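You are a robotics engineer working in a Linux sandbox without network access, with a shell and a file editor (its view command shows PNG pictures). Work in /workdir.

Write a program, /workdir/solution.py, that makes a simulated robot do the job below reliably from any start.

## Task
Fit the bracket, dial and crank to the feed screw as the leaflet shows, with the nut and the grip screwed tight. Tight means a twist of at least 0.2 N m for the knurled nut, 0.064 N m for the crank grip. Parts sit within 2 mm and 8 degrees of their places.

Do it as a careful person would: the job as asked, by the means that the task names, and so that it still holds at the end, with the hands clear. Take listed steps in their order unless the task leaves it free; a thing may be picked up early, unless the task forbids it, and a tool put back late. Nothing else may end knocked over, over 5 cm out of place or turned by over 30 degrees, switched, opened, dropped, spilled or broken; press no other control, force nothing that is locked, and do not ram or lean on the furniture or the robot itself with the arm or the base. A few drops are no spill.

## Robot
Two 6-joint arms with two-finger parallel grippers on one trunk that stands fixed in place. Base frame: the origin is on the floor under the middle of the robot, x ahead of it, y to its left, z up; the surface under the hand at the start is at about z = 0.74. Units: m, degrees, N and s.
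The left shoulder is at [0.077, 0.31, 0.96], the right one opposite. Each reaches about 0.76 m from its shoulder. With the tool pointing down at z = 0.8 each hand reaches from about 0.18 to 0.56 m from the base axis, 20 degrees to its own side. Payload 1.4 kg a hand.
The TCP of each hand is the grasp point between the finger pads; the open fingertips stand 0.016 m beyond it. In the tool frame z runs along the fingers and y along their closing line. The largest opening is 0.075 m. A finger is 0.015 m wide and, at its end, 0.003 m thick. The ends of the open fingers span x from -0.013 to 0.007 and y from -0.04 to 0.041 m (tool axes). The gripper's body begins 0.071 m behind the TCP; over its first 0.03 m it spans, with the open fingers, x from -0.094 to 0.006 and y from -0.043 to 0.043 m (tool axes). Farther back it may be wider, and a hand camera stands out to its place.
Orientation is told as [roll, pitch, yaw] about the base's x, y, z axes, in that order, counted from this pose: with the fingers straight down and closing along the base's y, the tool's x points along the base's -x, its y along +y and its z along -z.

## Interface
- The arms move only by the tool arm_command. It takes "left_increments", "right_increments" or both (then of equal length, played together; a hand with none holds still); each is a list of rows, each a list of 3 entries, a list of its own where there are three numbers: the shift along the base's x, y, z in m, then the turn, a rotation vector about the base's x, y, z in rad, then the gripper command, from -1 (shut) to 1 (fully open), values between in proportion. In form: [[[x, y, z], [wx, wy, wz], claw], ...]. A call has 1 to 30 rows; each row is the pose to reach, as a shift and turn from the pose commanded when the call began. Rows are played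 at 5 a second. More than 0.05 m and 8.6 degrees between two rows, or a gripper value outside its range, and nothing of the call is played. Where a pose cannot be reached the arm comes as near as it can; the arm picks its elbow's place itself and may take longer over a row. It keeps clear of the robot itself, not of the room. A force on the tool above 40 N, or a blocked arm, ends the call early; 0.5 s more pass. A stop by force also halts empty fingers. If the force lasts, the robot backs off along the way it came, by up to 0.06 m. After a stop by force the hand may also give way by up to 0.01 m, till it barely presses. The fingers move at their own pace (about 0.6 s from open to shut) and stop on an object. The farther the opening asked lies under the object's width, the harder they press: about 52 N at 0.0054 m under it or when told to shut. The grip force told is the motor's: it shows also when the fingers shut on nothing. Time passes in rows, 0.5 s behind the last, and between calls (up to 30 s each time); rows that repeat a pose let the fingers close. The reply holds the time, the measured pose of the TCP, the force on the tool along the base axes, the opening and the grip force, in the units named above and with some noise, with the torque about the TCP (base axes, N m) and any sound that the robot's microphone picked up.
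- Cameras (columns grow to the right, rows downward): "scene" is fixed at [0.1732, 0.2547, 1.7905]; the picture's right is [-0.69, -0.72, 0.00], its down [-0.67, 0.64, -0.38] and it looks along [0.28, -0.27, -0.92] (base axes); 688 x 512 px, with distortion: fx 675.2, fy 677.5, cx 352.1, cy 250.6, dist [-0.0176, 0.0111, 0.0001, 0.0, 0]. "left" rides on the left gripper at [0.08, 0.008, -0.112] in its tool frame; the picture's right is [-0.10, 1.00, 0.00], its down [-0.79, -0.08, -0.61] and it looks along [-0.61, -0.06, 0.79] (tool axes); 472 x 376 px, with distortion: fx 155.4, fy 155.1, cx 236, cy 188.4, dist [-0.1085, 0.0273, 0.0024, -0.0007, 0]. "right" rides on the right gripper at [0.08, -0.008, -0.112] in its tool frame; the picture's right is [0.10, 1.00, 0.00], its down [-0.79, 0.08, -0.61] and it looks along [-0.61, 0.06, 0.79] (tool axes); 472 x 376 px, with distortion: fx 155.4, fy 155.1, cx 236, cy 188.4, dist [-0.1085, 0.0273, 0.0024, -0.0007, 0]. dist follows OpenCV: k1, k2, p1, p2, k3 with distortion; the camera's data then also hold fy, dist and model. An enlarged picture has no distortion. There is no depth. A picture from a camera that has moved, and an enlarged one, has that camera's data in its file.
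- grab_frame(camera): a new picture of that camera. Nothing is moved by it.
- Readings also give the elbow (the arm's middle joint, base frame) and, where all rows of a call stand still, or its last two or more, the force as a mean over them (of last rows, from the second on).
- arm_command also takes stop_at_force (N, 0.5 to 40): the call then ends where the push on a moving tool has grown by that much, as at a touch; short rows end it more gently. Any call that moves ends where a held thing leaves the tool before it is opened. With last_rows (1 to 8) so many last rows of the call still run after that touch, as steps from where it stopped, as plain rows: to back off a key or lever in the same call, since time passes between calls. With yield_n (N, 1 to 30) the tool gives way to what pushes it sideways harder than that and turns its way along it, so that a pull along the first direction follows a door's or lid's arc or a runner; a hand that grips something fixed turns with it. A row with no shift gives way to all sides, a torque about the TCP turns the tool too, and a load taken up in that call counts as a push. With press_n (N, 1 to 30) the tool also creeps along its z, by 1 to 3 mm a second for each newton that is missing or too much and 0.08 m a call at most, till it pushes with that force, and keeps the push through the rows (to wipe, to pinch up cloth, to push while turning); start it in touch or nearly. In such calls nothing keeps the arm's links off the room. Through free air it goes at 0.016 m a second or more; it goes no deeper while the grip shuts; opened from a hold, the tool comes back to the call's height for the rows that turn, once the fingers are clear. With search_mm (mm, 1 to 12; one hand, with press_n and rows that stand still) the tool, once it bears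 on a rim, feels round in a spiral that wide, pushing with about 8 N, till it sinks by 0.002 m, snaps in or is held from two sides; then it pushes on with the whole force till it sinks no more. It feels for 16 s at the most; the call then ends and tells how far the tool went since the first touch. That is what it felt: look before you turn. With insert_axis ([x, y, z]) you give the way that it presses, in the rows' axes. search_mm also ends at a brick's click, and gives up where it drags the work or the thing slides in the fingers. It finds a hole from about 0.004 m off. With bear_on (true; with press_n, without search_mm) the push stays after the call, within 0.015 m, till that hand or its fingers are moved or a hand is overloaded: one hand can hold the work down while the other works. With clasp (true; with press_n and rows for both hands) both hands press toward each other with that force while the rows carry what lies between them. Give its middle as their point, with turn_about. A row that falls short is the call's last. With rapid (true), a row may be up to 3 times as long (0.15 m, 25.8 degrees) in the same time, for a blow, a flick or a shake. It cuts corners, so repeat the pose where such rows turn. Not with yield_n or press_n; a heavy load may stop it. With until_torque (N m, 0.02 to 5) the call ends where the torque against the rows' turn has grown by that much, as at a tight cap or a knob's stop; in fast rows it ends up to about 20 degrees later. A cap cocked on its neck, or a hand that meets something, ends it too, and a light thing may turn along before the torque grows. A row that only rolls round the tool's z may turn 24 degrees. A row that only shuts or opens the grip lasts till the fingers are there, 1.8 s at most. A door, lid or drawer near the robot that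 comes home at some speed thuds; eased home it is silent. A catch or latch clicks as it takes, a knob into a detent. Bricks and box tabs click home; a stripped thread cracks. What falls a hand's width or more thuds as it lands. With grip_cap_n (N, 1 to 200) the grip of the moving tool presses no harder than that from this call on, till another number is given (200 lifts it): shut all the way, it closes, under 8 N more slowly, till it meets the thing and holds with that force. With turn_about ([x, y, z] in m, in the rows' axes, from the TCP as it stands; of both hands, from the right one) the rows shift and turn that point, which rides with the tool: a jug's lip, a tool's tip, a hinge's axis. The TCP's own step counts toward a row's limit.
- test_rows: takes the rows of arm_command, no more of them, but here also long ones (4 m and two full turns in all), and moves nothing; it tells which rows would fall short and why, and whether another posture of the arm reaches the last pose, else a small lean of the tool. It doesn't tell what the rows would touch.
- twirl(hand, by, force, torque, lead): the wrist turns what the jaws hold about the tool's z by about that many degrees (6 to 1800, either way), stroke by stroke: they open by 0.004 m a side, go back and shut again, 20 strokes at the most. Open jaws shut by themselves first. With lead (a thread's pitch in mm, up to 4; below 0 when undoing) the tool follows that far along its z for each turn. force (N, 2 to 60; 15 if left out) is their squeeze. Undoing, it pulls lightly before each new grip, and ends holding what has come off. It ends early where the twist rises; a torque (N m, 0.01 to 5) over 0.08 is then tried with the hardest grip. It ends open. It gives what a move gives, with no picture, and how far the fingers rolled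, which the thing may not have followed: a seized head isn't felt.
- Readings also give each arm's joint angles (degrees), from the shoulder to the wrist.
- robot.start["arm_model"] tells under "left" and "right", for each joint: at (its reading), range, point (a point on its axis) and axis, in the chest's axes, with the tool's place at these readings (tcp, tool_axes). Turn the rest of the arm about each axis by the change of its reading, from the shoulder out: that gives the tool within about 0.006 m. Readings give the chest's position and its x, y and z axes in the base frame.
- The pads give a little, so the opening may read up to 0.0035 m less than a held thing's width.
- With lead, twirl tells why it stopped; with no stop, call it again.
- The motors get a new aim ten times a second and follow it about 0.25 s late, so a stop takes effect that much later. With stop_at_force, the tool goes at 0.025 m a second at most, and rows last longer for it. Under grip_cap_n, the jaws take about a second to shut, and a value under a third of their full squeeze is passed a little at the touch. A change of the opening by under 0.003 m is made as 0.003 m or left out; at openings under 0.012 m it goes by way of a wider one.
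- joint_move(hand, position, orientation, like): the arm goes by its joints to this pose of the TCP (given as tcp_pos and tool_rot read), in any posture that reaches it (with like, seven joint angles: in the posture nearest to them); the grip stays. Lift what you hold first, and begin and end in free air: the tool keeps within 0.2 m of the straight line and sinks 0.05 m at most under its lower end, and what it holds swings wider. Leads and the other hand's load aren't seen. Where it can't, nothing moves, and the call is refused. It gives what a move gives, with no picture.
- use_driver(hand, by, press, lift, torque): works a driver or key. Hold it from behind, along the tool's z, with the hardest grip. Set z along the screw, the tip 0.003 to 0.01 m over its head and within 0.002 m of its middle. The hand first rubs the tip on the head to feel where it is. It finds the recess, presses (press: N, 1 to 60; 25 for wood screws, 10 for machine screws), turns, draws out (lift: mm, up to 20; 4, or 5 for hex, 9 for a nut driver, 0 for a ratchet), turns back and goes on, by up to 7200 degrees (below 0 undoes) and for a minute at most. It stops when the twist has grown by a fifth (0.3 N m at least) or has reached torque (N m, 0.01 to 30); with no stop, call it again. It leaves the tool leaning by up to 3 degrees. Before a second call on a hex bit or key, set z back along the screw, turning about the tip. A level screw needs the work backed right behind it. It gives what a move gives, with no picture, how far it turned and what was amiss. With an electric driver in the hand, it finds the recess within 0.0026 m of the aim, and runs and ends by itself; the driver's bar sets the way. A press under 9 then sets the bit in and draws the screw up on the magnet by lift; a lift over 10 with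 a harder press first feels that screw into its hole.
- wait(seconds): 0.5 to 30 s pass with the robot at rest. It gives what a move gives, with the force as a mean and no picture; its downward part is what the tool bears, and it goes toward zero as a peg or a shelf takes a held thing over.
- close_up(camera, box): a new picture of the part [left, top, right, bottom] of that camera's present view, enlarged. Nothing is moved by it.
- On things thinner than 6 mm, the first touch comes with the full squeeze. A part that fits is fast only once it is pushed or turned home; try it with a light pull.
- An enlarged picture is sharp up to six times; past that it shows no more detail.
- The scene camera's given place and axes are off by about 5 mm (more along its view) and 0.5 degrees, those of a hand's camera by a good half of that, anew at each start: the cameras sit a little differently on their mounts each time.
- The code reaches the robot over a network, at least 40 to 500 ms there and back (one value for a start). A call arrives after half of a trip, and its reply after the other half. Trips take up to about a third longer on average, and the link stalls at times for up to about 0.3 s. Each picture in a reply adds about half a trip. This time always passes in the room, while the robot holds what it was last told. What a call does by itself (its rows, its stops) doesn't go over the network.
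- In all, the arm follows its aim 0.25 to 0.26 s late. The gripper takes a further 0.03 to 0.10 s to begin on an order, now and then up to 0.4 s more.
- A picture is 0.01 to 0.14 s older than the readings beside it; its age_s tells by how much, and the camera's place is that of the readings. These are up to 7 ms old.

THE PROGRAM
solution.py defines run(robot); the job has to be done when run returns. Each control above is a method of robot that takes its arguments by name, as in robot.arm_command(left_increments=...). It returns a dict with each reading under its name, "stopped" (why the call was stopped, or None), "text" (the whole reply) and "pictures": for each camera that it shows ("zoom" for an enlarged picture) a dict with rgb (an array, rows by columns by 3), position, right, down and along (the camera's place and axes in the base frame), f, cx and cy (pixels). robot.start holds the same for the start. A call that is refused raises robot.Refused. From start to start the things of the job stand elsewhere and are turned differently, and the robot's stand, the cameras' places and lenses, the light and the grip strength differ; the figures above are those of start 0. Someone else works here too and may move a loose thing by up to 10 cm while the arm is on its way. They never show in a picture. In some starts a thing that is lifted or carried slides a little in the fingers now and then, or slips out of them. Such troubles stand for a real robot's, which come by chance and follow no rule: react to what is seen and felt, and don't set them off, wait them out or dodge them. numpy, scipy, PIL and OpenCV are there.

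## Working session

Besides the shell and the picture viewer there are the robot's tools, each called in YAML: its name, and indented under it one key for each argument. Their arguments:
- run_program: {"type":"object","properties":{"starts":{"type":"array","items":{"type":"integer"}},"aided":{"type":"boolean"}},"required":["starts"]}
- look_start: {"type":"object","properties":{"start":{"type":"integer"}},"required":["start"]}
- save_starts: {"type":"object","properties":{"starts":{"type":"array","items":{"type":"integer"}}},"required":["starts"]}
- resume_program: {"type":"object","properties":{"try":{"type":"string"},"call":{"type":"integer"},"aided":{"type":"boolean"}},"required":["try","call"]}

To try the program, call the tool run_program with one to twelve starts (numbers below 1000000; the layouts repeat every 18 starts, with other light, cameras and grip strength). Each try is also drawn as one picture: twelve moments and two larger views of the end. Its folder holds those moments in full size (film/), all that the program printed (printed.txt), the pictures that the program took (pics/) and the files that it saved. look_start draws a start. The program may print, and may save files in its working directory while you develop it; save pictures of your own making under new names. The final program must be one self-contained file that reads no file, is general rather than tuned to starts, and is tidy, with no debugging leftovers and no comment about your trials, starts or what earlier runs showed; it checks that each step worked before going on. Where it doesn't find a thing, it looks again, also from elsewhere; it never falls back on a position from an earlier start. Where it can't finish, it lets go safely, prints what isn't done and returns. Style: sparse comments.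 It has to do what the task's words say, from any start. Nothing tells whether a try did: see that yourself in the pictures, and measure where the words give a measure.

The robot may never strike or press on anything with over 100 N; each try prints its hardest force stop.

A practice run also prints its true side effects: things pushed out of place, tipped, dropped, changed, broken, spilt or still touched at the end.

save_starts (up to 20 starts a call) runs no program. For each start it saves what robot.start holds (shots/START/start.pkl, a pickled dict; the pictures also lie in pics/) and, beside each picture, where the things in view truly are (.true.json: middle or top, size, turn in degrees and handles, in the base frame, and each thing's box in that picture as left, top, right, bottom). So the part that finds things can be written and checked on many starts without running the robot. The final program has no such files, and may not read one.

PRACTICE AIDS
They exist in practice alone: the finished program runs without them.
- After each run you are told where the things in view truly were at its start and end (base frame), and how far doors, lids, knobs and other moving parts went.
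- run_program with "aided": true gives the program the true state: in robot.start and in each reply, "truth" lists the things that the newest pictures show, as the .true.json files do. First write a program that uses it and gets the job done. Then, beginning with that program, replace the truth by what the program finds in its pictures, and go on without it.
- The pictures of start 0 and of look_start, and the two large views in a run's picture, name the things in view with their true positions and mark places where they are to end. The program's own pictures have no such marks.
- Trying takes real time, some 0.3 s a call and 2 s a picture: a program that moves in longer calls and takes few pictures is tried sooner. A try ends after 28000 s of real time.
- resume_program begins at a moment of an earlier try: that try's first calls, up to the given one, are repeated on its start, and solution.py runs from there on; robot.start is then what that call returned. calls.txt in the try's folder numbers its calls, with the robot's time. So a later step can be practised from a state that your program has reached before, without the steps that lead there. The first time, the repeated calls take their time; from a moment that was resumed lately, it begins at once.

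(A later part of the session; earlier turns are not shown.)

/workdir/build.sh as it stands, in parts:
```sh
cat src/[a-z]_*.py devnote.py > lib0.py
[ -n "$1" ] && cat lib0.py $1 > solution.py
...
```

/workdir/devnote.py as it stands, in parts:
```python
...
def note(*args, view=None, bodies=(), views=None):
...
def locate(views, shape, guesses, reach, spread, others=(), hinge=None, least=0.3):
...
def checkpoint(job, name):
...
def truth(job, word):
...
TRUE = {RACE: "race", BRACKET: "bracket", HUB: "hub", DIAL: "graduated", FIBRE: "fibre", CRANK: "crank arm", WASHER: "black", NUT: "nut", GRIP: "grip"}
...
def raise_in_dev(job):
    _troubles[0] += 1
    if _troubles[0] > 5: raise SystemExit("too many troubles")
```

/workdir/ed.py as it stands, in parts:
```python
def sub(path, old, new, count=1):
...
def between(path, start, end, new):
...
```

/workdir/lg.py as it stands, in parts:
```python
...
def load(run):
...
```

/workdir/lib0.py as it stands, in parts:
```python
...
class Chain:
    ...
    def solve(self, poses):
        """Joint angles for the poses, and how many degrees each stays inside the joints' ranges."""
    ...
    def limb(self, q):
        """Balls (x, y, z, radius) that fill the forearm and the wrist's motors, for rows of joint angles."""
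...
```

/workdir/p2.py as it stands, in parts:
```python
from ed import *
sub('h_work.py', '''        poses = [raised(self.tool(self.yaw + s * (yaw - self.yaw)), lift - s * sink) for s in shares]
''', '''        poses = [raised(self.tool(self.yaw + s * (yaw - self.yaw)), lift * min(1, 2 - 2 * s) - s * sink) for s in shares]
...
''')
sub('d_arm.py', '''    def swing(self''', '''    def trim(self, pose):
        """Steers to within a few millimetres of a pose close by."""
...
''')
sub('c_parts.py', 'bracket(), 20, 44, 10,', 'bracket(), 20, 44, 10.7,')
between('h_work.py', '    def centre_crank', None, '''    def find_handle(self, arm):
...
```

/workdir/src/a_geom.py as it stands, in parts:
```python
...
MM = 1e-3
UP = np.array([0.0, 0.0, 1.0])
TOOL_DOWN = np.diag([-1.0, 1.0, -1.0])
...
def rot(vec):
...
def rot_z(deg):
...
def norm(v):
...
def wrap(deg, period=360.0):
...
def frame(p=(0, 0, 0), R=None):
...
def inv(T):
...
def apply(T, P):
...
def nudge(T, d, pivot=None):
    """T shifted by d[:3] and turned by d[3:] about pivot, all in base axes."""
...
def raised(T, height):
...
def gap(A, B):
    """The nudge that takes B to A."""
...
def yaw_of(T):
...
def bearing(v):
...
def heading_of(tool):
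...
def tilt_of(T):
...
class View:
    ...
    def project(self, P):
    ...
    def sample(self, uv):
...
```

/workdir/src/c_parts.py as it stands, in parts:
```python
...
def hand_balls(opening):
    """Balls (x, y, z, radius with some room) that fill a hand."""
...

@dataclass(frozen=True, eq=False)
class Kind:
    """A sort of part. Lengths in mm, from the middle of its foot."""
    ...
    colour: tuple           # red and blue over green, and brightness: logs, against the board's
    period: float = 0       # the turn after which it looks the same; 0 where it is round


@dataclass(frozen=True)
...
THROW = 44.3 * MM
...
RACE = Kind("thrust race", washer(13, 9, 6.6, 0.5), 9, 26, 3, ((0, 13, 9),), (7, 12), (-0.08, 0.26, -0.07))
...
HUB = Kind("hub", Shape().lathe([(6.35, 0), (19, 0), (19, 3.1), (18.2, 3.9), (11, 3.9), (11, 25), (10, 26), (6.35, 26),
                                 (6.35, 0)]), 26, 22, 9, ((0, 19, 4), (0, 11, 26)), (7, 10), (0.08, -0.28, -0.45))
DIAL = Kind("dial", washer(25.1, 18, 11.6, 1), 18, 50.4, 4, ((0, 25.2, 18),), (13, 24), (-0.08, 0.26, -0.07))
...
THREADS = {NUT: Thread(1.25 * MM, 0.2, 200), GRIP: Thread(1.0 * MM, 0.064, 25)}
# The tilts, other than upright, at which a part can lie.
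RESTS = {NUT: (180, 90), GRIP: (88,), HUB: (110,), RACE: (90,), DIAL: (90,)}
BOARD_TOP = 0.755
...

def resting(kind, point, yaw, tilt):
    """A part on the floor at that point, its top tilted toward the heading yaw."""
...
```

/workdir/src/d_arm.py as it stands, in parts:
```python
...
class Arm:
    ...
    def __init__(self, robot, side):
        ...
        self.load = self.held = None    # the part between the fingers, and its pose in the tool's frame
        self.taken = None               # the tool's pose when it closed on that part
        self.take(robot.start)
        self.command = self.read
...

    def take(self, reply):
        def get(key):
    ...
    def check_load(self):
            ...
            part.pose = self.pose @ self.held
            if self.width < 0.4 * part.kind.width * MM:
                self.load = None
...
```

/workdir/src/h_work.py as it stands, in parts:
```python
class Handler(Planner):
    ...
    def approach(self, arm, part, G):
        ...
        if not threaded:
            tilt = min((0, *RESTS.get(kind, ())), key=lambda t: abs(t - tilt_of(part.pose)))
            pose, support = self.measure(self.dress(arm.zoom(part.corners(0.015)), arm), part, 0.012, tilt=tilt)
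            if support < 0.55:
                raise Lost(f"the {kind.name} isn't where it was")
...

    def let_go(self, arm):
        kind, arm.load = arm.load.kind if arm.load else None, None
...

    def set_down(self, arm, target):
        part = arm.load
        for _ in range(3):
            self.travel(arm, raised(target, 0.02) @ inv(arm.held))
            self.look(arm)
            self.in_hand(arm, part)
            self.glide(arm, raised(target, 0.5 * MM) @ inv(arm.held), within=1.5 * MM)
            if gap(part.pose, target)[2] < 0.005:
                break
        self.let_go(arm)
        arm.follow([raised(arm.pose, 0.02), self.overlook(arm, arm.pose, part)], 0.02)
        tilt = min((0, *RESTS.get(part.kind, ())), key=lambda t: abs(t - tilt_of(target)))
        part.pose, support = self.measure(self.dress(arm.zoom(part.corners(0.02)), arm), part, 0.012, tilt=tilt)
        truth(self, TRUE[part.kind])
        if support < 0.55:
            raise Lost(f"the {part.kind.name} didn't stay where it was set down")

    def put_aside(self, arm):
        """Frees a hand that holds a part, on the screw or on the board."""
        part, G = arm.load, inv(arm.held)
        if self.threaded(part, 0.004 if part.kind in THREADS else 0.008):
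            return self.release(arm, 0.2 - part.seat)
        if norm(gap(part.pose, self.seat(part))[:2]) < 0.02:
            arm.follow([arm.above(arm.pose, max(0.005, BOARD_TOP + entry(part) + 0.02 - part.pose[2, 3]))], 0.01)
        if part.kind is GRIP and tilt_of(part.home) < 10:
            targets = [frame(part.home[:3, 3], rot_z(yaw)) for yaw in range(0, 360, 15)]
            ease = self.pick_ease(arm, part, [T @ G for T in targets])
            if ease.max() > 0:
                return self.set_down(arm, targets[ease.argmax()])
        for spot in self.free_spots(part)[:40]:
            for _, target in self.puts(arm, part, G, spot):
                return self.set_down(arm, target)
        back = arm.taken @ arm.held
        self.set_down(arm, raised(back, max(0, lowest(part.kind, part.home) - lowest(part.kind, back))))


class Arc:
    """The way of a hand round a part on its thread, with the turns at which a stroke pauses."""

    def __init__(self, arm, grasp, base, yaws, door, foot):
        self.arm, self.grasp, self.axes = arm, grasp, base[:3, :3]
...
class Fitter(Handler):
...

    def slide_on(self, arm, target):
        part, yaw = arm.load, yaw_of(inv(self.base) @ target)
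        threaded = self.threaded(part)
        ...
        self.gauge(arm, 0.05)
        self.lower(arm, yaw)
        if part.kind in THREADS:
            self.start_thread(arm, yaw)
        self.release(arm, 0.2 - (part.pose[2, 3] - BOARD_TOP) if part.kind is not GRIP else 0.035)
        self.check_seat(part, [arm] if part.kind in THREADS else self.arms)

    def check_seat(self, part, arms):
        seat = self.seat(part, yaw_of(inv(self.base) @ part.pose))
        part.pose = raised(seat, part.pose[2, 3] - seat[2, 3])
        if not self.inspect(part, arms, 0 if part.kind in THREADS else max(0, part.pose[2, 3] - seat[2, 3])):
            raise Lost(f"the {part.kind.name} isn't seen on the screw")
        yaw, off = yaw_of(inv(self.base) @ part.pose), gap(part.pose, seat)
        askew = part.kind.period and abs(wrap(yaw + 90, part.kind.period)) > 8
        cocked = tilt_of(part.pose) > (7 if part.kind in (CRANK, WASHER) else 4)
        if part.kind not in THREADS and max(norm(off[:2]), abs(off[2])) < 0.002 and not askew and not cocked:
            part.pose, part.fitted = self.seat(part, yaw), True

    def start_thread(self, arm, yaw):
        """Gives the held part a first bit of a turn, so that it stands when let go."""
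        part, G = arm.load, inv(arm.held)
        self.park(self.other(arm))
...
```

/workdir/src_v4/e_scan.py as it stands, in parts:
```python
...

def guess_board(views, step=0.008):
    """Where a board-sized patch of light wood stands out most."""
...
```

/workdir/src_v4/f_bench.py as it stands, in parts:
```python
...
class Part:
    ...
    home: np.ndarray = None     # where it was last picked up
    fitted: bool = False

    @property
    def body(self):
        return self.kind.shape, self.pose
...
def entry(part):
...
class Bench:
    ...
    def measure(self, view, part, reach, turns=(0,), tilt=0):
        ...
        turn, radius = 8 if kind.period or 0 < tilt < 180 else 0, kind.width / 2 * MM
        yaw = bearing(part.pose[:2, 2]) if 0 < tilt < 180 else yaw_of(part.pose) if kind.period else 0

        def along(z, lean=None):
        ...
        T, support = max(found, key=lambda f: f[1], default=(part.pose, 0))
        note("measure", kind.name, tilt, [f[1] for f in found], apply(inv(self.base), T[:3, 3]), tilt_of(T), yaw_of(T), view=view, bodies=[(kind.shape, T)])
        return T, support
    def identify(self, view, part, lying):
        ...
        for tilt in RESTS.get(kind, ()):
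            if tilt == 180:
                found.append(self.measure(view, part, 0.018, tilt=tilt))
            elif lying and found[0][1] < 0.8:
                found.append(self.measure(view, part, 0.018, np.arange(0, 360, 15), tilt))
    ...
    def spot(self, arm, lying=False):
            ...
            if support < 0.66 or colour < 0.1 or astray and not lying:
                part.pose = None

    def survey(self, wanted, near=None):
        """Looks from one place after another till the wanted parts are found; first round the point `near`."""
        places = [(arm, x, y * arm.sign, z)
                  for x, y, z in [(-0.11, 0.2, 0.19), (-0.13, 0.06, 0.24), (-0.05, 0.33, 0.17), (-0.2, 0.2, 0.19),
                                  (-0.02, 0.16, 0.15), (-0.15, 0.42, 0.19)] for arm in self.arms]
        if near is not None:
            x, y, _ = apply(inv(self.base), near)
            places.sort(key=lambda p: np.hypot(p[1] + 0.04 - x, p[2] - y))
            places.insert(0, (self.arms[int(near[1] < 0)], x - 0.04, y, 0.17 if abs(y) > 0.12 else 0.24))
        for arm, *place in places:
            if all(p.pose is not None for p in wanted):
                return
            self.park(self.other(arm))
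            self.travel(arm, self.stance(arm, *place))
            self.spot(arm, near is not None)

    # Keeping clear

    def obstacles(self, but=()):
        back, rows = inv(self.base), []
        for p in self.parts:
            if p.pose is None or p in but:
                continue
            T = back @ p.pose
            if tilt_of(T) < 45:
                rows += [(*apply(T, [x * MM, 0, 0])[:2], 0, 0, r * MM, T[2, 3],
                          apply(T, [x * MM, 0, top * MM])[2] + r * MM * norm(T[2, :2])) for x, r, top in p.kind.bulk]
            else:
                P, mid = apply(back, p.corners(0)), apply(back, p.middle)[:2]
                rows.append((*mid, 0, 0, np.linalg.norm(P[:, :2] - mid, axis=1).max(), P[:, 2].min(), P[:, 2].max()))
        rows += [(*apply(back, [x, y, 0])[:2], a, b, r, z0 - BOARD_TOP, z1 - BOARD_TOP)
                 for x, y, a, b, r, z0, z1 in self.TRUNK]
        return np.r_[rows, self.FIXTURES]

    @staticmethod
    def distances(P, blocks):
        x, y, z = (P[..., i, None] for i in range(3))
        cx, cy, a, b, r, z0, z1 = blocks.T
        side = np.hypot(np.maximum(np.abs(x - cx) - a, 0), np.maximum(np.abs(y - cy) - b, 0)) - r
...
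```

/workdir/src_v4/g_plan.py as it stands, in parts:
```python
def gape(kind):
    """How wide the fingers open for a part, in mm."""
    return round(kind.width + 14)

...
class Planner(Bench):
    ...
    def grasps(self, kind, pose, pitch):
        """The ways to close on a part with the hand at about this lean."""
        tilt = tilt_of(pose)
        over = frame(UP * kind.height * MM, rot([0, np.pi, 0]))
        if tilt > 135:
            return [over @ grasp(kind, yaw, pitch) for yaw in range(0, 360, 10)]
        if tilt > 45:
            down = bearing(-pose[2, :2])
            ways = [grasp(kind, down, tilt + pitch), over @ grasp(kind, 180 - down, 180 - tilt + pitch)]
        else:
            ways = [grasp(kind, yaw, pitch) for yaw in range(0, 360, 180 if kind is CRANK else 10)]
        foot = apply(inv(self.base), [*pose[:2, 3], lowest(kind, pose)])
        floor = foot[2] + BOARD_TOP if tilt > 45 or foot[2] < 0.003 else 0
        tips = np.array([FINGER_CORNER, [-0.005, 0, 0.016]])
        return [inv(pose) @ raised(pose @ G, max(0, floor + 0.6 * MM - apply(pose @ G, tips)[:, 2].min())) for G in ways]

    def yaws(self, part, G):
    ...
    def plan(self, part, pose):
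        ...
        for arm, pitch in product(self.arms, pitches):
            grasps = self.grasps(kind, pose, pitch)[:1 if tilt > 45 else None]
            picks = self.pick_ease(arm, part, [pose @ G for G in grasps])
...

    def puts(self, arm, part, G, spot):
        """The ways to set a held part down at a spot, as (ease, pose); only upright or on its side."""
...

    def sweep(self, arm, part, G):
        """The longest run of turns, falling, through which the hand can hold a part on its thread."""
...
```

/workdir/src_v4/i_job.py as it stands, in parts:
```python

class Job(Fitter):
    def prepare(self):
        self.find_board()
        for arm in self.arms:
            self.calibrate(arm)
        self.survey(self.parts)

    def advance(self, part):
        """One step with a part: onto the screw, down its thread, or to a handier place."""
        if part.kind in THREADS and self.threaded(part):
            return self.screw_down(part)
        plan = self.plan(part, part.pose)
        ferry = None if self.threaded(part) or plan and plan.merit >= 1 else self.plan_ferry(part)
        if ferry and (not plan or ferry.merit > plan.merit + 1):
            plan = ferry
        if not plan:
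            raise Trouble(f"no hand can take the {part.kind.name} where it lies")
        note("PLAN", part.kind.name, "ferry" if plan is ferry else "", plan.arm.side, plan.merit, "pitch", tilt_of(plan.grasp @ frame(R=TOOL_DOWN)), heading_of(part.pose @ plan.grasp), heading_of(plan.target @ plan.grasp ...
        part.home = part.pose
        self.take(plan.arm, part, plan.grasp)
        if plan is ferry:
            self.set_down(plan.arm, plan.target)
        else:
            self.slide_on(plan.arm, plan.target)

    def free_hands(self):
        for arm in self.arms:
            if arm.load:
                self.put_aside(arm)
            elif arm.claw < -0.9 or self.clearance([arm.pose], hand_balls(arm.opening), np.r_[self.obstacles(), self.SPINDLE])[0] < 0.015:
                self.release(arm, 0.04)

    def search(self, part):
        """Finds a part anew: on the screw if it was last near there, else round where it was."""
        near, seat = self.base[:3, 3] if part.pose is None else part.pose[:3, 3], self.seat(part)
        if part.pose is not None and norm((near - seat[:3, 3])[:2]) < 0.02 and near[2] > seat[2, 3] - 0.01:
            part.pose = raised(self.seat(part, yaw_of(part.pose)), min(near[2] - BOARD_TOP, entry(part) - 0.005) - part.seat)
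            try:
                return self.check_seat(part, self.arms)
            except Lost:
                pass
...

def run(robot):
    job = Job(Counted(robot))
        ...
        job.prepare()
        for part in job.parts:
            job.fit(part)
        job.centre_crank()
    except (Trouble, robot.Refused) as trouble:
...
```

```bash
cd /workdir && cat > p3.py <<'E'
from ed import *
# parts
sub('c_parts.py', '''    period: float = 0       # the turn after which it looks the same; 0 where it is round
''', '''    period: float = 0       # the turn after which it looks the same; 0 where it is round
    flange: float = 0       # between the fingers when it is upside down, where that is much more
''')
sub('c_parts.py', "(7, 10), (0.08, -0.28, -0.45))", "(7, 10), (0.08, -0.28, -0.45),\n           flange=38)")
sub('c_parts.py', '''# The tilts, other than upright, at which a part can lie.
RESTS = {NUT: (180, 90), GRIP: (88,), HUB: (110,), RACE: (90,), DIAL: (90,)}''',
'''# The tilts at which a part can lie and has another outline than upright.
RESTS = {NUT: (180, 90), GRIP: (88,), HUB: (180, 110), RACE: (90,), DIAL: (90,), BRACKET: (180,)}''')
sub('c_parts.py', '''def resting(''', '''def overturned(kind):
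    return frame(UP * kind.height * MM, rot([np.pi, 0, 0]))


def nearest_rest(kind, pose):
    return min((0, 180, *RESTS.get(kind, ())), key=lambda t: abs(t - tilt_of(pose)))


def resting(''')
sub('d_arm.py', 'self.width < 0.4 * part.kind.width', 'self.width < 0.7 * part.kind.width')
sub('e_scan.py', '''def guess_board(''', '''def read_scale(view, pose):
    """The dial's pose with the right face up: its ticks, some 50 to the turn, run along the lower edge."""
    a = np.radians(bearing(apply(inv(pose), view.eye)) + np.arange(-60, 60, 0.4))

    def ticks(z):
        rim = np.c_[24.8 * np.cos(a), 24.8 * np.sin(a), 0 * a + z] * MM
        light = np.log(view.sample(view.project(apply(pose, rim))).mean(1) + 8)
        return np.abs(np.exp(1j * np.outer([48, 49, 50], a)) @ ((light - light.mean()) * np.hanning(len(a)))).max()

    return pose @ overturned(DIAL) if ticks(15.8) > ticks(2.2) + 2.3 else pose


def guess_board(''')
# bench
sub('f_bench.py', '''    fitted: bool = False
''', '''    fitted: bool = False
    lost: bool = False
    tries: int = 0
''')
sub('f_bench.py', "yaw_of(part.pose) if kind.period else 0\n", "heading_of(part.pose) if kind.period else 0\n")
sub('f_bench.py', '''        note("measure"''', '''        if kind is DIAL:
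            T = read_scale(view, T)
        note("measure"''')
sub('f_bench.py', "found.append(self.measure(view, part, 0.018, tilt=tilt))", "found.append(self.measure(view, part, 0.018, turns, tilt))")
sub('f_bench.py', '''            if tilt == 180:
                found''', '''            if tilt == 180 and (lying or kind is NUT or found[0][1] < 0.7):
                found''')
sub('f_bench.py', "elif lying and found[0][1] < 0.8:", "elif lying and max(f[1] for f in found) < 0.8:")
# plan
sub('g_plan.py', 'round(kind.width + 14)', 'round(max(kind.width, kind.flange) + 14)')
between('g_plan.py', '        tilt = tilt_of(pose)\n        over =', '        foot = apply', '''        tilt = tilt_of(pose)
        yaws = range(0, 360, 180 if kind is CRANK else 10)
        if tilt > 135:
            lift = max(0, kind.height - 10 - kind.hold) * MM
            return [overturned(kind) @ raised(grasp(kind, yaw, pitch), lift) for yaw in yaws
                    if kind is not BRACKET or abs(wrap(yaw, 180)) < 25]
        ways = [grasp(kind, bearing(-pose[2, :2]), tilt + pitch)] if tilt > 45 else [grasp(kind, yaw, pitch) for yaw in yaws]
''')
sub('g_plan.py', "self.grasps(kind, pose, pitch)[:1 if tilt > 45 else None]", "self.grasps(kind, pose, pitch)")
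sub('g_plan.py', '''        tips = np.array([FINGER_CORNER, [-0.005, 0, 0.016]])
        return [inv(pose) @ raised(pose @ G, max(0, floor + 0.6 * MM - apply(pose @ G, tips)[:, 2].min())) for G in ways]
''', '''        return [inv(pose) @ raised(pose @ G, dip(pose @ G, floor)) for G in ways]
''')
sub('g_plan.py', '''@dataclass
class Plan''', '''def dip(tool, floor):
    """How much higher a hand has to be for its fingertips to clear a floor."""
    return max(0, floor + 0.6 * MM - apply(tool, [FINGER_CORNER, (-0.005, 0, 0.016)])[:, 2].min())


@dataclass
class Plan''')
between('g_plan.py', '    def puts(', '    def sweep(', '''    def puts(self, arm, part, G, spot, tilts):
        """The ways to set a held part down at a spot with one of these tilts, as (ease, pose)."""
        poses = []
        for tilt, heading in product(tilts, range(-110, 111, 20)):
            if tilt % 180 == 0:
                pose = resting(part.kind, spot, 0, tilt)
                poses.append(nudge(pose, np.r_[0, 0, 0, UP * np.radians(heading - heading_of(pose @ G))]))
            else:
                # A nut that stood on its head is left leaning a little that way, and drops flat when let go.
                lean = 8 * (part.kind is NUT and tilt_of(part.pose) > 135)
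                poses += [resting(part.kind, spot, heading + side, tilt + lean) @ frame(R=rot_z(side - heading_of(G)))
                          for side in (0, 180)]
        poses = [raised(T, min(dip(T @ G, BOARD_TOP), 0.004)) for T in poses]
        ease = self.pick_ease(arm, part, [T @ G for T in poses])
        return sorted(((e, T) for e, T in zip(ease, poses) if e >= 2), key=lambda p: -p[0])

    def picks(self, part):
        """The best ways to take a part up, whatever is to follow."""
        tilt, found = tilt_of(part.pose), []
        for arm in self.arms:
            grasps = [G for pitch in ((52, 48, 35) if tilt > 135 else (0, 15, 30, 45))
                      for G in self.grasps(part.kind, part.pose, pitch)]
            ease = self.pick_ease(arm, part, [part.pose @ G for G in grasps])
            found += [Plan(ease[i], arm, grasps[i], None) for i in np.argsort(-ease)[:3 if part.kind.period else 1]
                      if ease[i] >= 0]
        return sorted(found, key=lambda p: -p.merit)

    def plan_ferry(self, part):
        """A way to set the part down on the board, upright or on its side, so that it can go on from there."""
        tilts = [t for t in (0, *RESTS.get(part.kind, ())) if t < 180 and (t or part.kind is not GRIP)]
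        picks, best = self.picks(part)[:3], None
        for spot, pick in product(self.free_spots(part)[:40], picks):
            for put, target in self.puts(pick.arm, part, pick.grasp, spot, tilts)[:6]:
                ease = min(put, pick.merit + 3)
                if best and ease <= best.merit:
                    break
                onward = self.plan(part, target)
                if onward and (not best or onward.merit > best.merit):
                    best = Plan(min(ease, onward.merit), pick.arm, pick.grasp, target)
                if best and best.merit >= min(6, pick.merit + 3):
                    return best
        return best

    def plan_handover(self, giver):
        """Where to hold a part out so that the other hand gets it from its top side, and that hand's grasp."""
        part, taker, opening = giver.load, self.other(giver), gape(giver.load.kind)
        balls, back, G = hand_balls(opening), frame([0, 0, -0.04]), inv(giver.held)

        def swept(T):
            return np.concatenate([np.c_[apply(T @ frame([0, 0, -d]), balls[:, :3]), balls[:, 3]] for d in (0, 0.02, 0.04)])

        ways = [frame([x, 0, 0]) @ W for pitch in (10, 22, 34, 45) for W in self.grasps(part.kind, self.base, pitch)
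                for x in ((-0.03, -0.022, 0.02) if part.kind is CRANK else (0,))]
        gaps = self.apart(np.array([swept(W) for W in ways]), swept(G))
        places = [(x, y, z) for x in (0.3, 0.37) for y in (-0.1, 0, 0.1) for z in (0.9, 0.96)]
        poses = np.array([frame(places[i % len(places)], R) for i, R in enumerate(Rotation.random(8000, 0).as_matrix())])
        blocks = np.r_[self.obstacles([part]), self.SPINDLE]

        def ease(arm, tools):
            both = np.concatenate([tools, tools @ back])
            q, room = arm.chain.solve(both)
            clear = np.minimum(self.clearance(both, balls, blocks), self.limb_clearance(arm, q, blocks))
            return np.minimum(room - 4, clear / MM - 10).reshape(2, -1).min(0)

        giving = ease(giver, poses @ G)
        poses, giving = poses[giving > 0], giving[giving > 0]
        best = Plan(0, None, None, None)
        for i in np.argsort(-gaps)[:40:2] if len(ways) > 40 else np.argsort(-gaps):
            if gaps[i] < 0.002 or not len(poses):
                break
            merit = np.minimum(np.minimum(giving, ease(taker, poses @ ways[i])), min(gaps[i] / MM * 2, 20))
            for j in np.argsort(-merit)[:5]:
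                limbs = giver.chain.limb(giver.chain.solve([poses[j] @ G])[0])
                if merit[j] > best.merit and self.apart(taker.balls([poses[j] @ ways[i]]), limbs)[0] > 0.04:
                    best = Plan(merit[j], taker, ways[i], poses[j])
        if not best.arm:
            raise Trouble(f"the {part.kind.name} can't be passed to the other hand")
        return best

''')
# work
sub('h_work.py', '''            tilt = min((0, *RESTS.get(kind, ())), key=lambda t: abs(t - tilt_of(part.pose)))
            pose, support = self.measure(self.dress(arm.zoom(part.corners(0.015)), arm), part, 0.012, tilt=tilt)
''', '''            view = self.dress(arm.zoom(part.corners(0.015)), arm)
            pose, support = self.measure(view, part, 0.012, tilt=nearest_rest(kind, part.pose))
''')
between('h_work.py', '    def take(', '    def let_go(', '''    def close_on(self, arm, part):
        arm.jaws(0, grip_cap_n=25)
        note("width", arm.width * 1e3, self.robot.last[arm.side + "_grasp_force"])
        if not any(-5 < arm.width / MM - width < 3 for width in (part.kind.width, part.kind.flange) if width):
            raise Lost(f"the fingers didn't close on the {part.kind.name}")
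        arm.load, arm.held = part, inv(arm.pose) @ part.pose

    def take(self, arm, part, G):
        self.approach(arm, part, G)
        self.close_on(arm, part)
        part.home = part.pose
        if not self.threaded(part):
            arm.follow([raised(arm.pose, 0.02), self.overlook(arm, arm.pose, part, True)], 0.01)
            if not self.in_hand(arm, part):
                raise Trouble(f"the {part.kind.name} sits oddly in the fingers")
        note("grasp miss", gap(arm.held, inv(G)))

''')
between('h_work.py', '    def set_down(', 'class Arc', '''    def set_down(self, arm, target):
        part = arm.load
        for shift in np.array([(0, 0), (-1.5, 0), (1.5, 0), (0, 1.5), (0, -1.5)]) * MM:
            self.travel(arm, raised(target, 0.02) @ inv(arm.held))
            self.look(arm)
            self.in_hand(arm, part)
            self.glide(arm, nudge(target, np.r_[shift, 0.5 * MM, 0, 0, 0]) @ inv(arm.held), within=1.5 * MM)
            note("set down", gap(part.pose, target))
            if gap(part.pose, target)[2] < 0.005:
                break
        self.let_go(arm)
        arm.follow([raised(arm.pose, 0.02), self.overlook(arm, arm.pose, part)], 0.02)
        view = self.dress(arm.zoom(part.corners(0.02)), arm)
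        part.pose, support = self.measure(view, part, 0.012, tilt=nearest_rest(part.kind, target))
        truth(self, TRUE[part.kind])
        if support < 0.55:
            raise Lost(f"the {part.kind.name} didn't stay where it was set down")

    def lift_off(self, arm):
        """Raises a held part that is on or over its place till it is free."""
        part = arm.load
        if norm(gap(part.pose, self.seat(part))[:2]) < 0.02:
            free = raised(arm.pose, max(0.005, BOARD_TOP + entry(part) + 0.008 - part.pose[2, 3]))
            self.glide(arm, free, clear=True, within=0.004)
            arm.follow([arm.above(free, 0.012)], 0.01)

    def put_aside(self, arm):
        """Frees a hand that holds a part."""
        part, G = arm.load, inv(arm.held)
        if self.threaded(part, 0.004 if part.kind in THREADS else 0.008):
            return self.release(arm, 0.2 - part.seat)
        self.lift_off(arm)
        if part.kind is GRIP and tilt_of(part.home) < 10 and self.pick_ease(arm, part, [part.home @ G])[0] > -2:
            return self.set_down(arm, part.home)
        rests = [t for t in RESTS.get(part.kind, ()) if t < 180]
        for tilts in ([0], rests, [180]) if part.kind is not GRIP else [rests]:
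            for spot in self.free_spots(part)[:40] if tilts else []:
                for _, target in self.puts(arm, part, G, spot, tilts):
                    return self.set_down(arm, target)
        self.set_down(arm, part.home)

    def hand_over(self, giver):
        """Turns a held part over by passing it to the other hand, which sets it down."""
        part = giver.load
        plan = self.plan_handover(giver)
        taker = plan.arm
        note("HANDOVER", plan.merit, plan.target[:3, 3], tilt_of(plan.target), "pitch", tilt_of(plan.grasp @ frame(R=TOOL_DOWN)))

        def tool(back):
            return part.pose @ plan.grasp @ frame([0, 0, -back])

        taker.jaws(gape(part.kind) * MM)
        self.travel(giver, plan.target @ inv(giver.held))
        self.look(giver)
        self.in_hand(giver, part)
        self.travel(taker, tool(0.04), polite=True)
        self.look(taker)
        try:
            for back in (0.02, 0, 0):
                view = self.dress(taker.zoom(part.corners(0.012)), taker)
                pose, support = locate([view], part.kind.shape, [part.pose], 0.01, spread(3, 3, 1.5, 1.5))
                note("offered", support, gap(pose, part.pose), view=view, bodies=[(part.kind.shape, pose)])
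                if support < 0.5:
                    raise Trouble(f"the {part.kind.name} can't be made out in the other hand")
                part.pose = pose
                if norm(gap(tool(back), taker.pose)[:3]) > 0.008 and taker.follow([tool(back)], 0.008, 0.05):
                    raise Trouble(f"the {taker.side} hand can't get at the {part.kind.name}")
                taker.trim(tool(back))
            self.close_on(taker, part)
            self.let_go(giver)
        finally:
            empty = taker if giver.load else giver
            self.let_go(empty)
            empty.follow([empty.pose @ frame([0, 0, -0.045])], 0.01)
        if not self.in_hand(taker, part):
            raise Trouble(f"the {part.kind.name} sits oddly in the fingers")
        self.put_aside(taker)


''')
sub('h_work.py', '''    def slide_on(self, arm, target):
        part, yaw''', '''    def bring(self, arm, target):
        """Takes the held part to its place and as far down as the fingers can go. Returns its turn there."""
        part, yaw''')
sub('h_work.py', '''        self.lower(arm, yaw)
        if part.kind in THREADS:''', '''        self.lower(arm, yaw)
        return yaw

    def try_thread(self, arm, target):
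        """Whether the held grip meets a thread in the crank; from the crank's wrong face it sinks right in."""
        grip, crank = arm.load, self.crank
        yaw = self.bring(arm, target)
        for height in (-0.002, -0.006):
            self.glide(arm, raised(self.seat(grip, yaw), height) @ inv(arm.held), 0.003)
            self.gauge(arm, 0)
            x, y, z = apply(inv(crank.pose), grip.pose[:3, 3])
            note("PROBE", np.array([x - THROW, y, z]), arm.force / 1e3)
        if np.hypot(x - THROW, y) > 0.003 or z > 0.009:
            raise Trouble("the grip didn't go into the crank")
        self.lift_off(arm)
        return z > grip.seat - crank.seat + 0.002

    def slide_on(self, arm, target):
        part, yaw = arm.load, self.bring(arm, target)
        if part.kind in THREADS:''')
sub('d_arm.py', "        self.taken = None               # the tool's pose when it closed on that part\n", "")
# job
between('i_job.py', 'class Job', '    def free_hands', '''class Job(Fitter):
    def __init__(self, robot):
        super().__init__(robot)
        self.crank_face = "up"      # both faces look alike, so it is "unknown" after a fall, and may prove "down"

    def prepare(self):
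        self.find_board()
        for arm in self.arms:
            self.calibrate(arm)
        self.survey(self.parts)

    def advance(self, part):
        """One step with a part: onto the screw, down its thread, right way up, or to a handier place."""
        threaded, trial = self.threaded(part), part.kind is GRIP and self.crank_face == "unknown"
        if part.kind in THREADS and threaded and not trial:
            return self.screw_down(part)
        plan = self.plan(part, part.pose)
        ferry = None if threaded or plan and plan.merit >= 1 or tilt_of(part.pose) > 135 and part.kind is not NUT else self.plan_ferry(part)
        if ferry and (not plan or ferry.merit > plan.merit + 1):
            plan = ferry
        plan = plan or next(iter(self.picks(part) if tilt_of(part.pose) > 135 else []), None)
        if not plan:
            raise Trouble(f"no hand can take the {part.kind.name} where it lies")
        note("PLAN", part.kind.name, "ferry" if plan is ferry else "", plan.arm.side, plan.merit, "pitch", tilt_of(plan.grasp @ frame(R=TOOL_DOWN)), heading_of(part.pose @ plan.grasp))
        arm = plan.arm
        self.take(arm, part, plan.grasp)
        if part is self.crank and self.crank_face == "down":
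            self.lift_off(arm)
            arm.held, self.crank_face = arm.held @ overturned(CRANK), "unknown"
            self.hand_over(arm)
        elif plan.target is None:
            self.hand_over(arm)
        elif plan is ferry:
            self.set_down(arm, plan.target)
        elif trial:
            self.crank.fitted = self.try_thread(arm, plan.target)
            self.crank_face = "up" if self.crank.fitted else "down"
            self.put_aside(arm)
        else:
            self.slide_on(arm, plan.target)

''')
between('i_job.py', '        part.pose = None\n        self.survey', 'def run(', '''        part.pose = None
        self.survey([part], near)
        if part.pose is None:
            raise Lost(f"the {part.kind.name} wasn't found")
        if part is self.crank and (part.home is None or norm(gap(part.pose, part.home) * [1, 1, 3, 0, 0, 0.04]) > 0.016):
            self.crank_face = "unknown"

    def due(self):
        """The part to work on: the next in the leaflet's order, or the grip to try a fallen crank with."""
        if self.crank.fitted and self.crank_face == "unknown":
            return self.parts[-1]
        return next((p for p in self.parts if not p.fitted), None)

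    def assemble(self):
        trouble = None
        while part := self.due():
            part.tries += 1
            if part.tries > 16:
                raise trouble or Trouble(f"the {part.kind.name} doesn't sit in its place")
            try:
                checkpoint(self, f"p{self.parts.index(part)}_{part.tries}")
                if trouble:
                    self.free_hands()
                if part.lost or part.pose is None:
                    self.search(part)
                    part.lost, trouble = False, None
                if not part.fitted:
                    self.advance(part)
                trouble = None
            except (Trouble, self.robot.Refused) as e:
                note("TROUBLE", type(e).__name__, e)
                truth(self, TRUE[part.kind])
                if isinstance(e, Lost) and part.pose is None:
                    raise
                part.lost = part.lost or isinstance(e, Lost) or trouble is not None
                trouble = e
                raise_in_dev(self)


''')
sub('i_job.py', '''        for part in job.parts:
            job.fit(part)
''', '''        job.assemble()
''')
sub('devnote.py', '_troubles[0] > 5', '_troubles[0] > 9')
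E
python p3.py && sh build.sh && cat t10.py | head -40
```

```text
from dev import *
from t8 import names
import time
SS={}
for ks,v in {(0,4):(.48,-.085),(1,):(.48,.115),(2,6,7,13):(.53,-.035),(3,11):(.53,-.085),(5,):(.58,.015),(8,17):(.48,.015),(9,):(.53,.115),(10,):(.58,-.085),(12,):(.48,-.035),(14,):(.48,.065),(15,):(.53,.015),(16,):(.53,.065)}.items():
    for k in ks: SS[k]=v
class Rb: pass
def bench(s,cls=Planner):
    rb=Rb();rb.start=pickle.load(open(f'shots/{s}/start.pkl','rb'));b=cls(rb);tr={}
    for f in glob.glob('shots/*/pics/*.true.json'):
        if int(f.split('/')[1])%18==s%18:
            for t in json.load(open(f))['things']: tr[t['name'],round(t['centre'][1],2)]=t
    tr=list(tr.values());
    b.base=frame([*SS[s%18],.755])
    hold={RACE:[(-.115,.11,.007),(-.115,.17,.007)],FIBRE:[(-.115,-.11,.007)],WASHER:[(-.115,-.175,.007)],CRANK:[(0,-.1485,.007)],GRIP:[(0,-.27,.004)]}
    for p in b.parts:
        if p.kind in hold: p.pose=b.base@frame(hold[p.kind].pop(0),rot_z(-90));continue
        ts=[t for t in tr if names.get(t['name']) is p.kind]
        if not ts: print('no',p.kind.name);continue
        t=ts[0];R=rot([0,-np.radians(t['tilt']),0])@rot_z(t['yaw']);p.pose=frame(t['centre'],R)@frame([0,0,-p.kind.height/2e3])
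    return b
def txt(pl,pose):
    hd=lambda T:np.degrees(np.arctan2(T[1,1],T[0,1]))-90
    return f"{pl.arm.side[0]}{pl.merit:.0f} p{np.degrees(np.arccos(-pl.grasp[2,2])):.0f} {wrap(hd(pose@pl.grasp)):.0f}>{wrap(hd(pl.target@pl.grasp)):.0f} e{np.degrees(pl.arm.chain.solve([frame([*pl.target[:2,3],min(.942,pose[2,3]+.006) if pose[2,3]>.85 else .942],pl.target[:3,:3])@pl.grasp])[0][0,2]):.0f}/{np.degrees(pl.arm.chain.solve([pose@pl.grasp])[0][0,2]):.0f}"
if __name__=='__main__':
  for s in map(int,sys.argv[1:]) if sys.argv[1:] else range(18):
    b=bench(s);t0=time.time();out=[]
    for p in b.parts:
        if p.pose is None: continue
        if p.kind is NUT and s%18 in(1,10): p.pose=resting(NUT,np.r_[p.middle[:2],.74],0,180)
        pl=b.plan(p,p.pose);o=p.kind.name[:2].upper()+' '
        if not pl or pl.merit<1:
            f=b.plan_ferry(p)
            if f: o+='{'+txt(f,p.pose)+'}';p.pose=f.target;pl=b.plan(p,p.pose)
        if pl and p.kind is CRANK and abs(yaw_of(pl.target)+90)>5:
            o+='['+txt(pl,p.pose)+']';p.pose=raised(pl.target,.012);pl=b.plan(p,p.pose)
        if pl and p.kind in THREADS:
            sw=b.sweep(pl.arm,p,pl.grasp);a,G,ys=b.plan_strokes(p);o+=f'(first {wrap(yaw_of(pl.target)-sw[-1]-90)+90:.0f}; {a.side[0]}{tilt_of(G@frame(R=TOOL_DOWN)):.0f} {ys[0]:.0f}..{ys[-1]:.0f}) '
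        out.append(o+(txt(pl,p.pose) if pl else 'NONE'));p.pose=b.seat(p,-90);p.fitted=True
    print(s,'|'.join(out),f'{time.time()-t0:.0f}s',flush=True)
```

```bash
cd /workdir && ls && wc -l src/*.py && cat build.sh && cat t10.py
```

```text
base.py
build.sh
dev.py
devnote.py
dims.py
e0.py
e1.py
e10.py
e11.py
e12.py
e13.py
e14.py
e15.py
e16.py
e17.py
e18.py
e19.py
e2.py
e20.py
e21.py
e22.py
e23.py
e24.py
e25.py
e26.py
e27.py
e28.py
e29.py
e3.py
e30.py
e4.py
e40.py
e5.py
e6.py
e7.py
e8.py
e9.py
ed.py
err.pkl
err1.py
err2.py
fing.py
fing2.py
hand.pkl
kin.py
lg.py
lib0.py
mont.py
nf.sh
p1.py
p2.py
p3.py
pfit.py
pics
plot.py
reach.py
runs
shots
show.sh
show_starts.py
solution.py
src
src_v1
src_v2
src_v3
src_v4
start0
steer.pkl
steer2.pkl
survey.pkl
t1.py
t10.py
t11.py
t12.py
t13.py
t14.py
t15.py
t16.py
t17.py
t18.py
t19.py
t2.py
t20.py
t21.py
t22.py
t23.py
t24.py
t25.py
t26.py
t27.py
t28.py
t29.py
t3.py
t30.py
t31.py
t32.py
t33.py
t34.py
t35.py
t36.py
t4.py
t40.py
t41.py
t42.py
t43.py
t44.py
t45.py
t46.py
t47.py
t48.py
t5.py
t6.py
t7.py
t8.py
t9.py
   450 src/a_geom.py
    80 src/b_kin.py
   153 src/c_parts.py
   220 src/d_arm.py
    88 src/e_scan.py
   358 src/f_bench.py
   206 src/g_plan.py
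   556 src/h_work.py
   114 src/i_job.py
  2225 total
cat src/[a-z]_*.py devnote.py > lib0.py
[ -n "$1" ] && cat lib0.py $1 > solution.py
true
from dev import *
from t8 import names
import time
SS={}
for ks,v in {(0,4):(.48,-.085),(1,):(.48,.115),(2,6,7,13):(.53,-.035),(3,11):(.53,-.085),(5,):(.58,.015),(8,17):(.48,.015),(9,):(.53,.115),(10,):(.58,-.085),(12,):(.48,-.035),(14,):(.48,.065),(15,):(.53,.015),(16,):(.53,.065)}.items():
    for k in ks: SS[k]=v
class Rb: pass
def bench(s,cls=Planner):
    rb=Rb();rb.start=pickle.load(open(f'shots/{s}/start.pkl','rb'));b=cls(rb);tr={}
    for f in glob.glob('shots/*/pics/*.true.json'):
        if int(f.split('/')[1])%18==s%18:
            for t in json.load(open(f))['things']: tr[t['name'],round(t['centre'][1],2)]=t
    tr=list(tr.values());
    b.base=frame([*SS[s%18],.755])
    hold={RACE:[(-.115,.11,.007),(-.115,.17,.007)],FIBRE:[(-.115,-.11,.007)],WASHER:[(-.115,-.175,.007)],CRANK:[(0,-.1485,.007)],GRIP:[(0,-.27,.004)]}
    for p in b.parts:
        if p.kind in hold: p.pose=b.base@frame(hold[p.kind].pop(0),rot_z(-90));continue
        ts=[t for t in tr if names.get(t['name']) is p.kind]
        if not ts: print('no',p.kind.name);continue
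        t=ts[0];R=rot([0,-np.radians(t['tilt']),0])@rot_z(t['yaw']);p.pose=frame(t['centre'],R)@frame([0,0,-p.kind.height/2e3])
    return b
def txt(pl,pose):
    hd=lambda T:np.degrees(np.arctan2(T[1,1],T[0,1]))-90
    return f"{pl.arm.side[0]}{pl.merit:.0f} p{np.degrees(np.arccos(-pl.grasp[2,2])):.0f} {wrap(hd(pose@pl.grasp)):.0f}>{wrap(hd(pl.target@pl.grasp)):.0f} e{np.degrees(pl.arm.chain.solve([frame([*pl.target[:2,3],min(.942,pose[2,3]+.006) if pose[2,3]>.85 else .942],pl.target[:3,:3])@pl.grasp])[0][0,2]):.0f}/{np.degrees(pl.arm.chain.solve([pose@pl.grasp])[0][0,2]):.0f}"
if __name__=='__main__':
  for s in map(int,sys.argv[1:]) if sys.argv[1:] else range(18):
    b=bench(s);t0=time.time();out=[]
    for p in b.parts:
        if p.pose is None: continue
        if p.kind is NUT and s%18 in(1,10): p.pose=resting(NUT,np.r_[p.middle[:2],.74],0,180)
        pl=b.plan(p,p.pose);o=p.kind.name[:2].upper()+' '
        if not pl or pl.merit<1:
            f=b.plan_ferry(p)
            if f: o+='{'+txt(f,p.pose)+'}';p.pose=f.target;pl=b.plan(p,p.pose)
        if pl and p.kind is CRANK and abs(yaw_of(pl.target)+90)>5:
            o+='['+txt(pl,p.pose)+']';p.pose=raised(pl.target,.012);pl=b.plan(p,p.pose)
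        if pl and p.kind in THREADS:
            sw=b.sweep(pl.arm,p,pl.grasp);a,G,ys=b.plan_strokes(p);o+=f'(first {wrap(yaw_of(pl.target)-sw[-1]-90)+90:.0f}; {a.side[0]}{tilt_of(G@frame(R=TOOL_DOWN)):.0f} {ys[0]:.0f}..{ys[-1]:.0f}) '
        out.append(o+(txt(pl,p.pose) if pl else 'NONE'));p.pose=b.seat(p,-90);p.fitted=True
    print(s,'|'.join(out),f'{time.time()-t0:.0f}s',flush=True)
```

```bash
cd /workdir && cat src/i_job.py
```

```text
class Job(Fitter):
    def __init__(self, robot):
        super().__init__(robot)
        self.crank_face = "up"      # both faces look alike, so it is "unknown" after a fall, and may prove "down"

    def prepare(self):
        self.find_board()
        for arm in self.arms:
            self.calibrate(arm)
        self.survey(self.parts)

    def advance(self, part):
        """One step with a part: onto the screw, down its thread, right way up, or to a handier place."""
        threaded, trial = self.threaded(part), part.kind is GRIP and self.crank_face == "unknown"
        if part.kind in THREADS and threaded and not trial:
            return self.screw_down(part)
        plan = self.plan(part, part.pose)
        ferry = None if threaded or plan and plan.merit >= 1 or tilt_of(part.pose) > 135 and part.kind is not NUT else self.plan_ferry(part)
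        if ferry and (not plan or ferry.merit > plan.merit + 1):
            plan = ferry
        plan = plan or next(iter(self.picks(part) if tilt_of(part.pose) > 135 else []), None)
        if not plan:
            raise Trouble(f"no hand can take the {part.kind.name} where it lies")
        note("PLAN", part.kind.name, "ferry" if plan is ferry else "", plan.arm.side, plan.merit, "pitch", tilt_of(plan.grasp @ frame(R=TOOL_DOWN)), heading_of(part.pose @ plan.grasp))
        arm = plan.arm
        self.take(arm, part, plan.grasp)
        if part is self.crank and self.crank_face == "down":
            self.lift_off(arm)
            arm.held, self.crank_face = arm.held @ overturned(CRANK), "unknown"
            self.hand_over(arm)
        elif plan.target is None:
            self.hand_over(arm)
        elif plan is ferry:
            self.set_down(arm, plan.target)
        elif trial:
            self.crank.fitted = self.try_thread(arm, plan.target)
            self.crank_face = "up" if self.crank.fitted else "down"
            self.put_aside(arm)
        else:
            self.slide_on(arm, plan.target)

    def free_hands(self):
        for arm in self.arms:
            if arm.load:
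                self.put_aside(arm)
            elif arm.claw < -0.9 or self.clearance([arm.pose], hand_balls(arm.opening), np.r_[self.obstacles(), self.SPINDLE])[0] < 0.015:
                self.release(arm, 0.04)

    def search(self, part):
        """Finds a part anew: on the screw if it was last near there, else round where it was."""
        near, seat = self.base[:3, 3] if part.pose is None else part.pose[:3, 3], self.seat(part)
        if part.pose is not None and norm((near - seat[:3, 3])[:2]) < 0.02 and near[2] > seat[2, 3] - 0.01:
            part.pose = raised(self.seat(part, yaw_of(part.pose)), min(near[2] - BOARD_TOP, entry(part) - 0.005) - part.seat)
            try:
                return self.check_seat(part, self.arms)
            except Lost:
                pass
        part.pose = None
        self.survey([part], near)
        if part.pose is None:
            raise Lost(f"the {part.kind.name} wasn't found")
        if part is self.crank and (part.home is None or norm(gap(part.pose, part.home) * [1, 1, 3, 0, 0, 0.04]) > 0.016):
            self.crank_face = "unknown"

    def due(self):
        """The part to work on: the next in the leaflet's order, or the grip to try a fallen crank with."""
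        if self.crank.fitted and self.crank_face == "unknown":
            return self.parts[-1]
        return next((p for p in self.parts if not p.fitted), None)

    def assemble(self):
        trouble = None
        while part := self.due():
            part.tries += 1
            if part.tries > 16:
                raise trouble or Trouble(f"the {part.kind.name} doesn't sit in its place")
            try:
                checkpoint(self, f"p{self.parts.index(part)}_{part.tries}")
                if trouble:
                    self.free_hands()
                if part.lost or part.pose is None:
                    self.search(part)
                    part.lost, trouble = False, None
                if not part.fitted:
                    self.advance(part)
                trouble = None
            except (Trouble, self.robot.Refused) as e:
                note("TROUBLE", type(e).__name__, e)
                truth(self, TRUE[part.kind])
                if isinstance(e, Lost) and part.pose is None:
                    raise
                part.lost = part.lost or isinstance(e, Lost) or trouble is not None
                trouble = e
                raise_in_dev(self)


def run(robot):
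    job = Job(Counted(robot))
    try:
        job.prepare()
        job.assemble()
        job.centre_crank()
    except (Trouble, robot.Refused) as trouble:
        print(f"Stopped: {trouble}. Not done:", ", ".join(p.kind.name for p in job.parts if not p.fitted))
        note("GAVE UP", trouble)
    try:
        job.free_hands()
        if job.base is not None:
            for arm in job.arms:
                job.park(arm)
    except (Trouble, robot.Refused) as trouble:
        print(f"The hands aren't quite clear: {trouble}")
```

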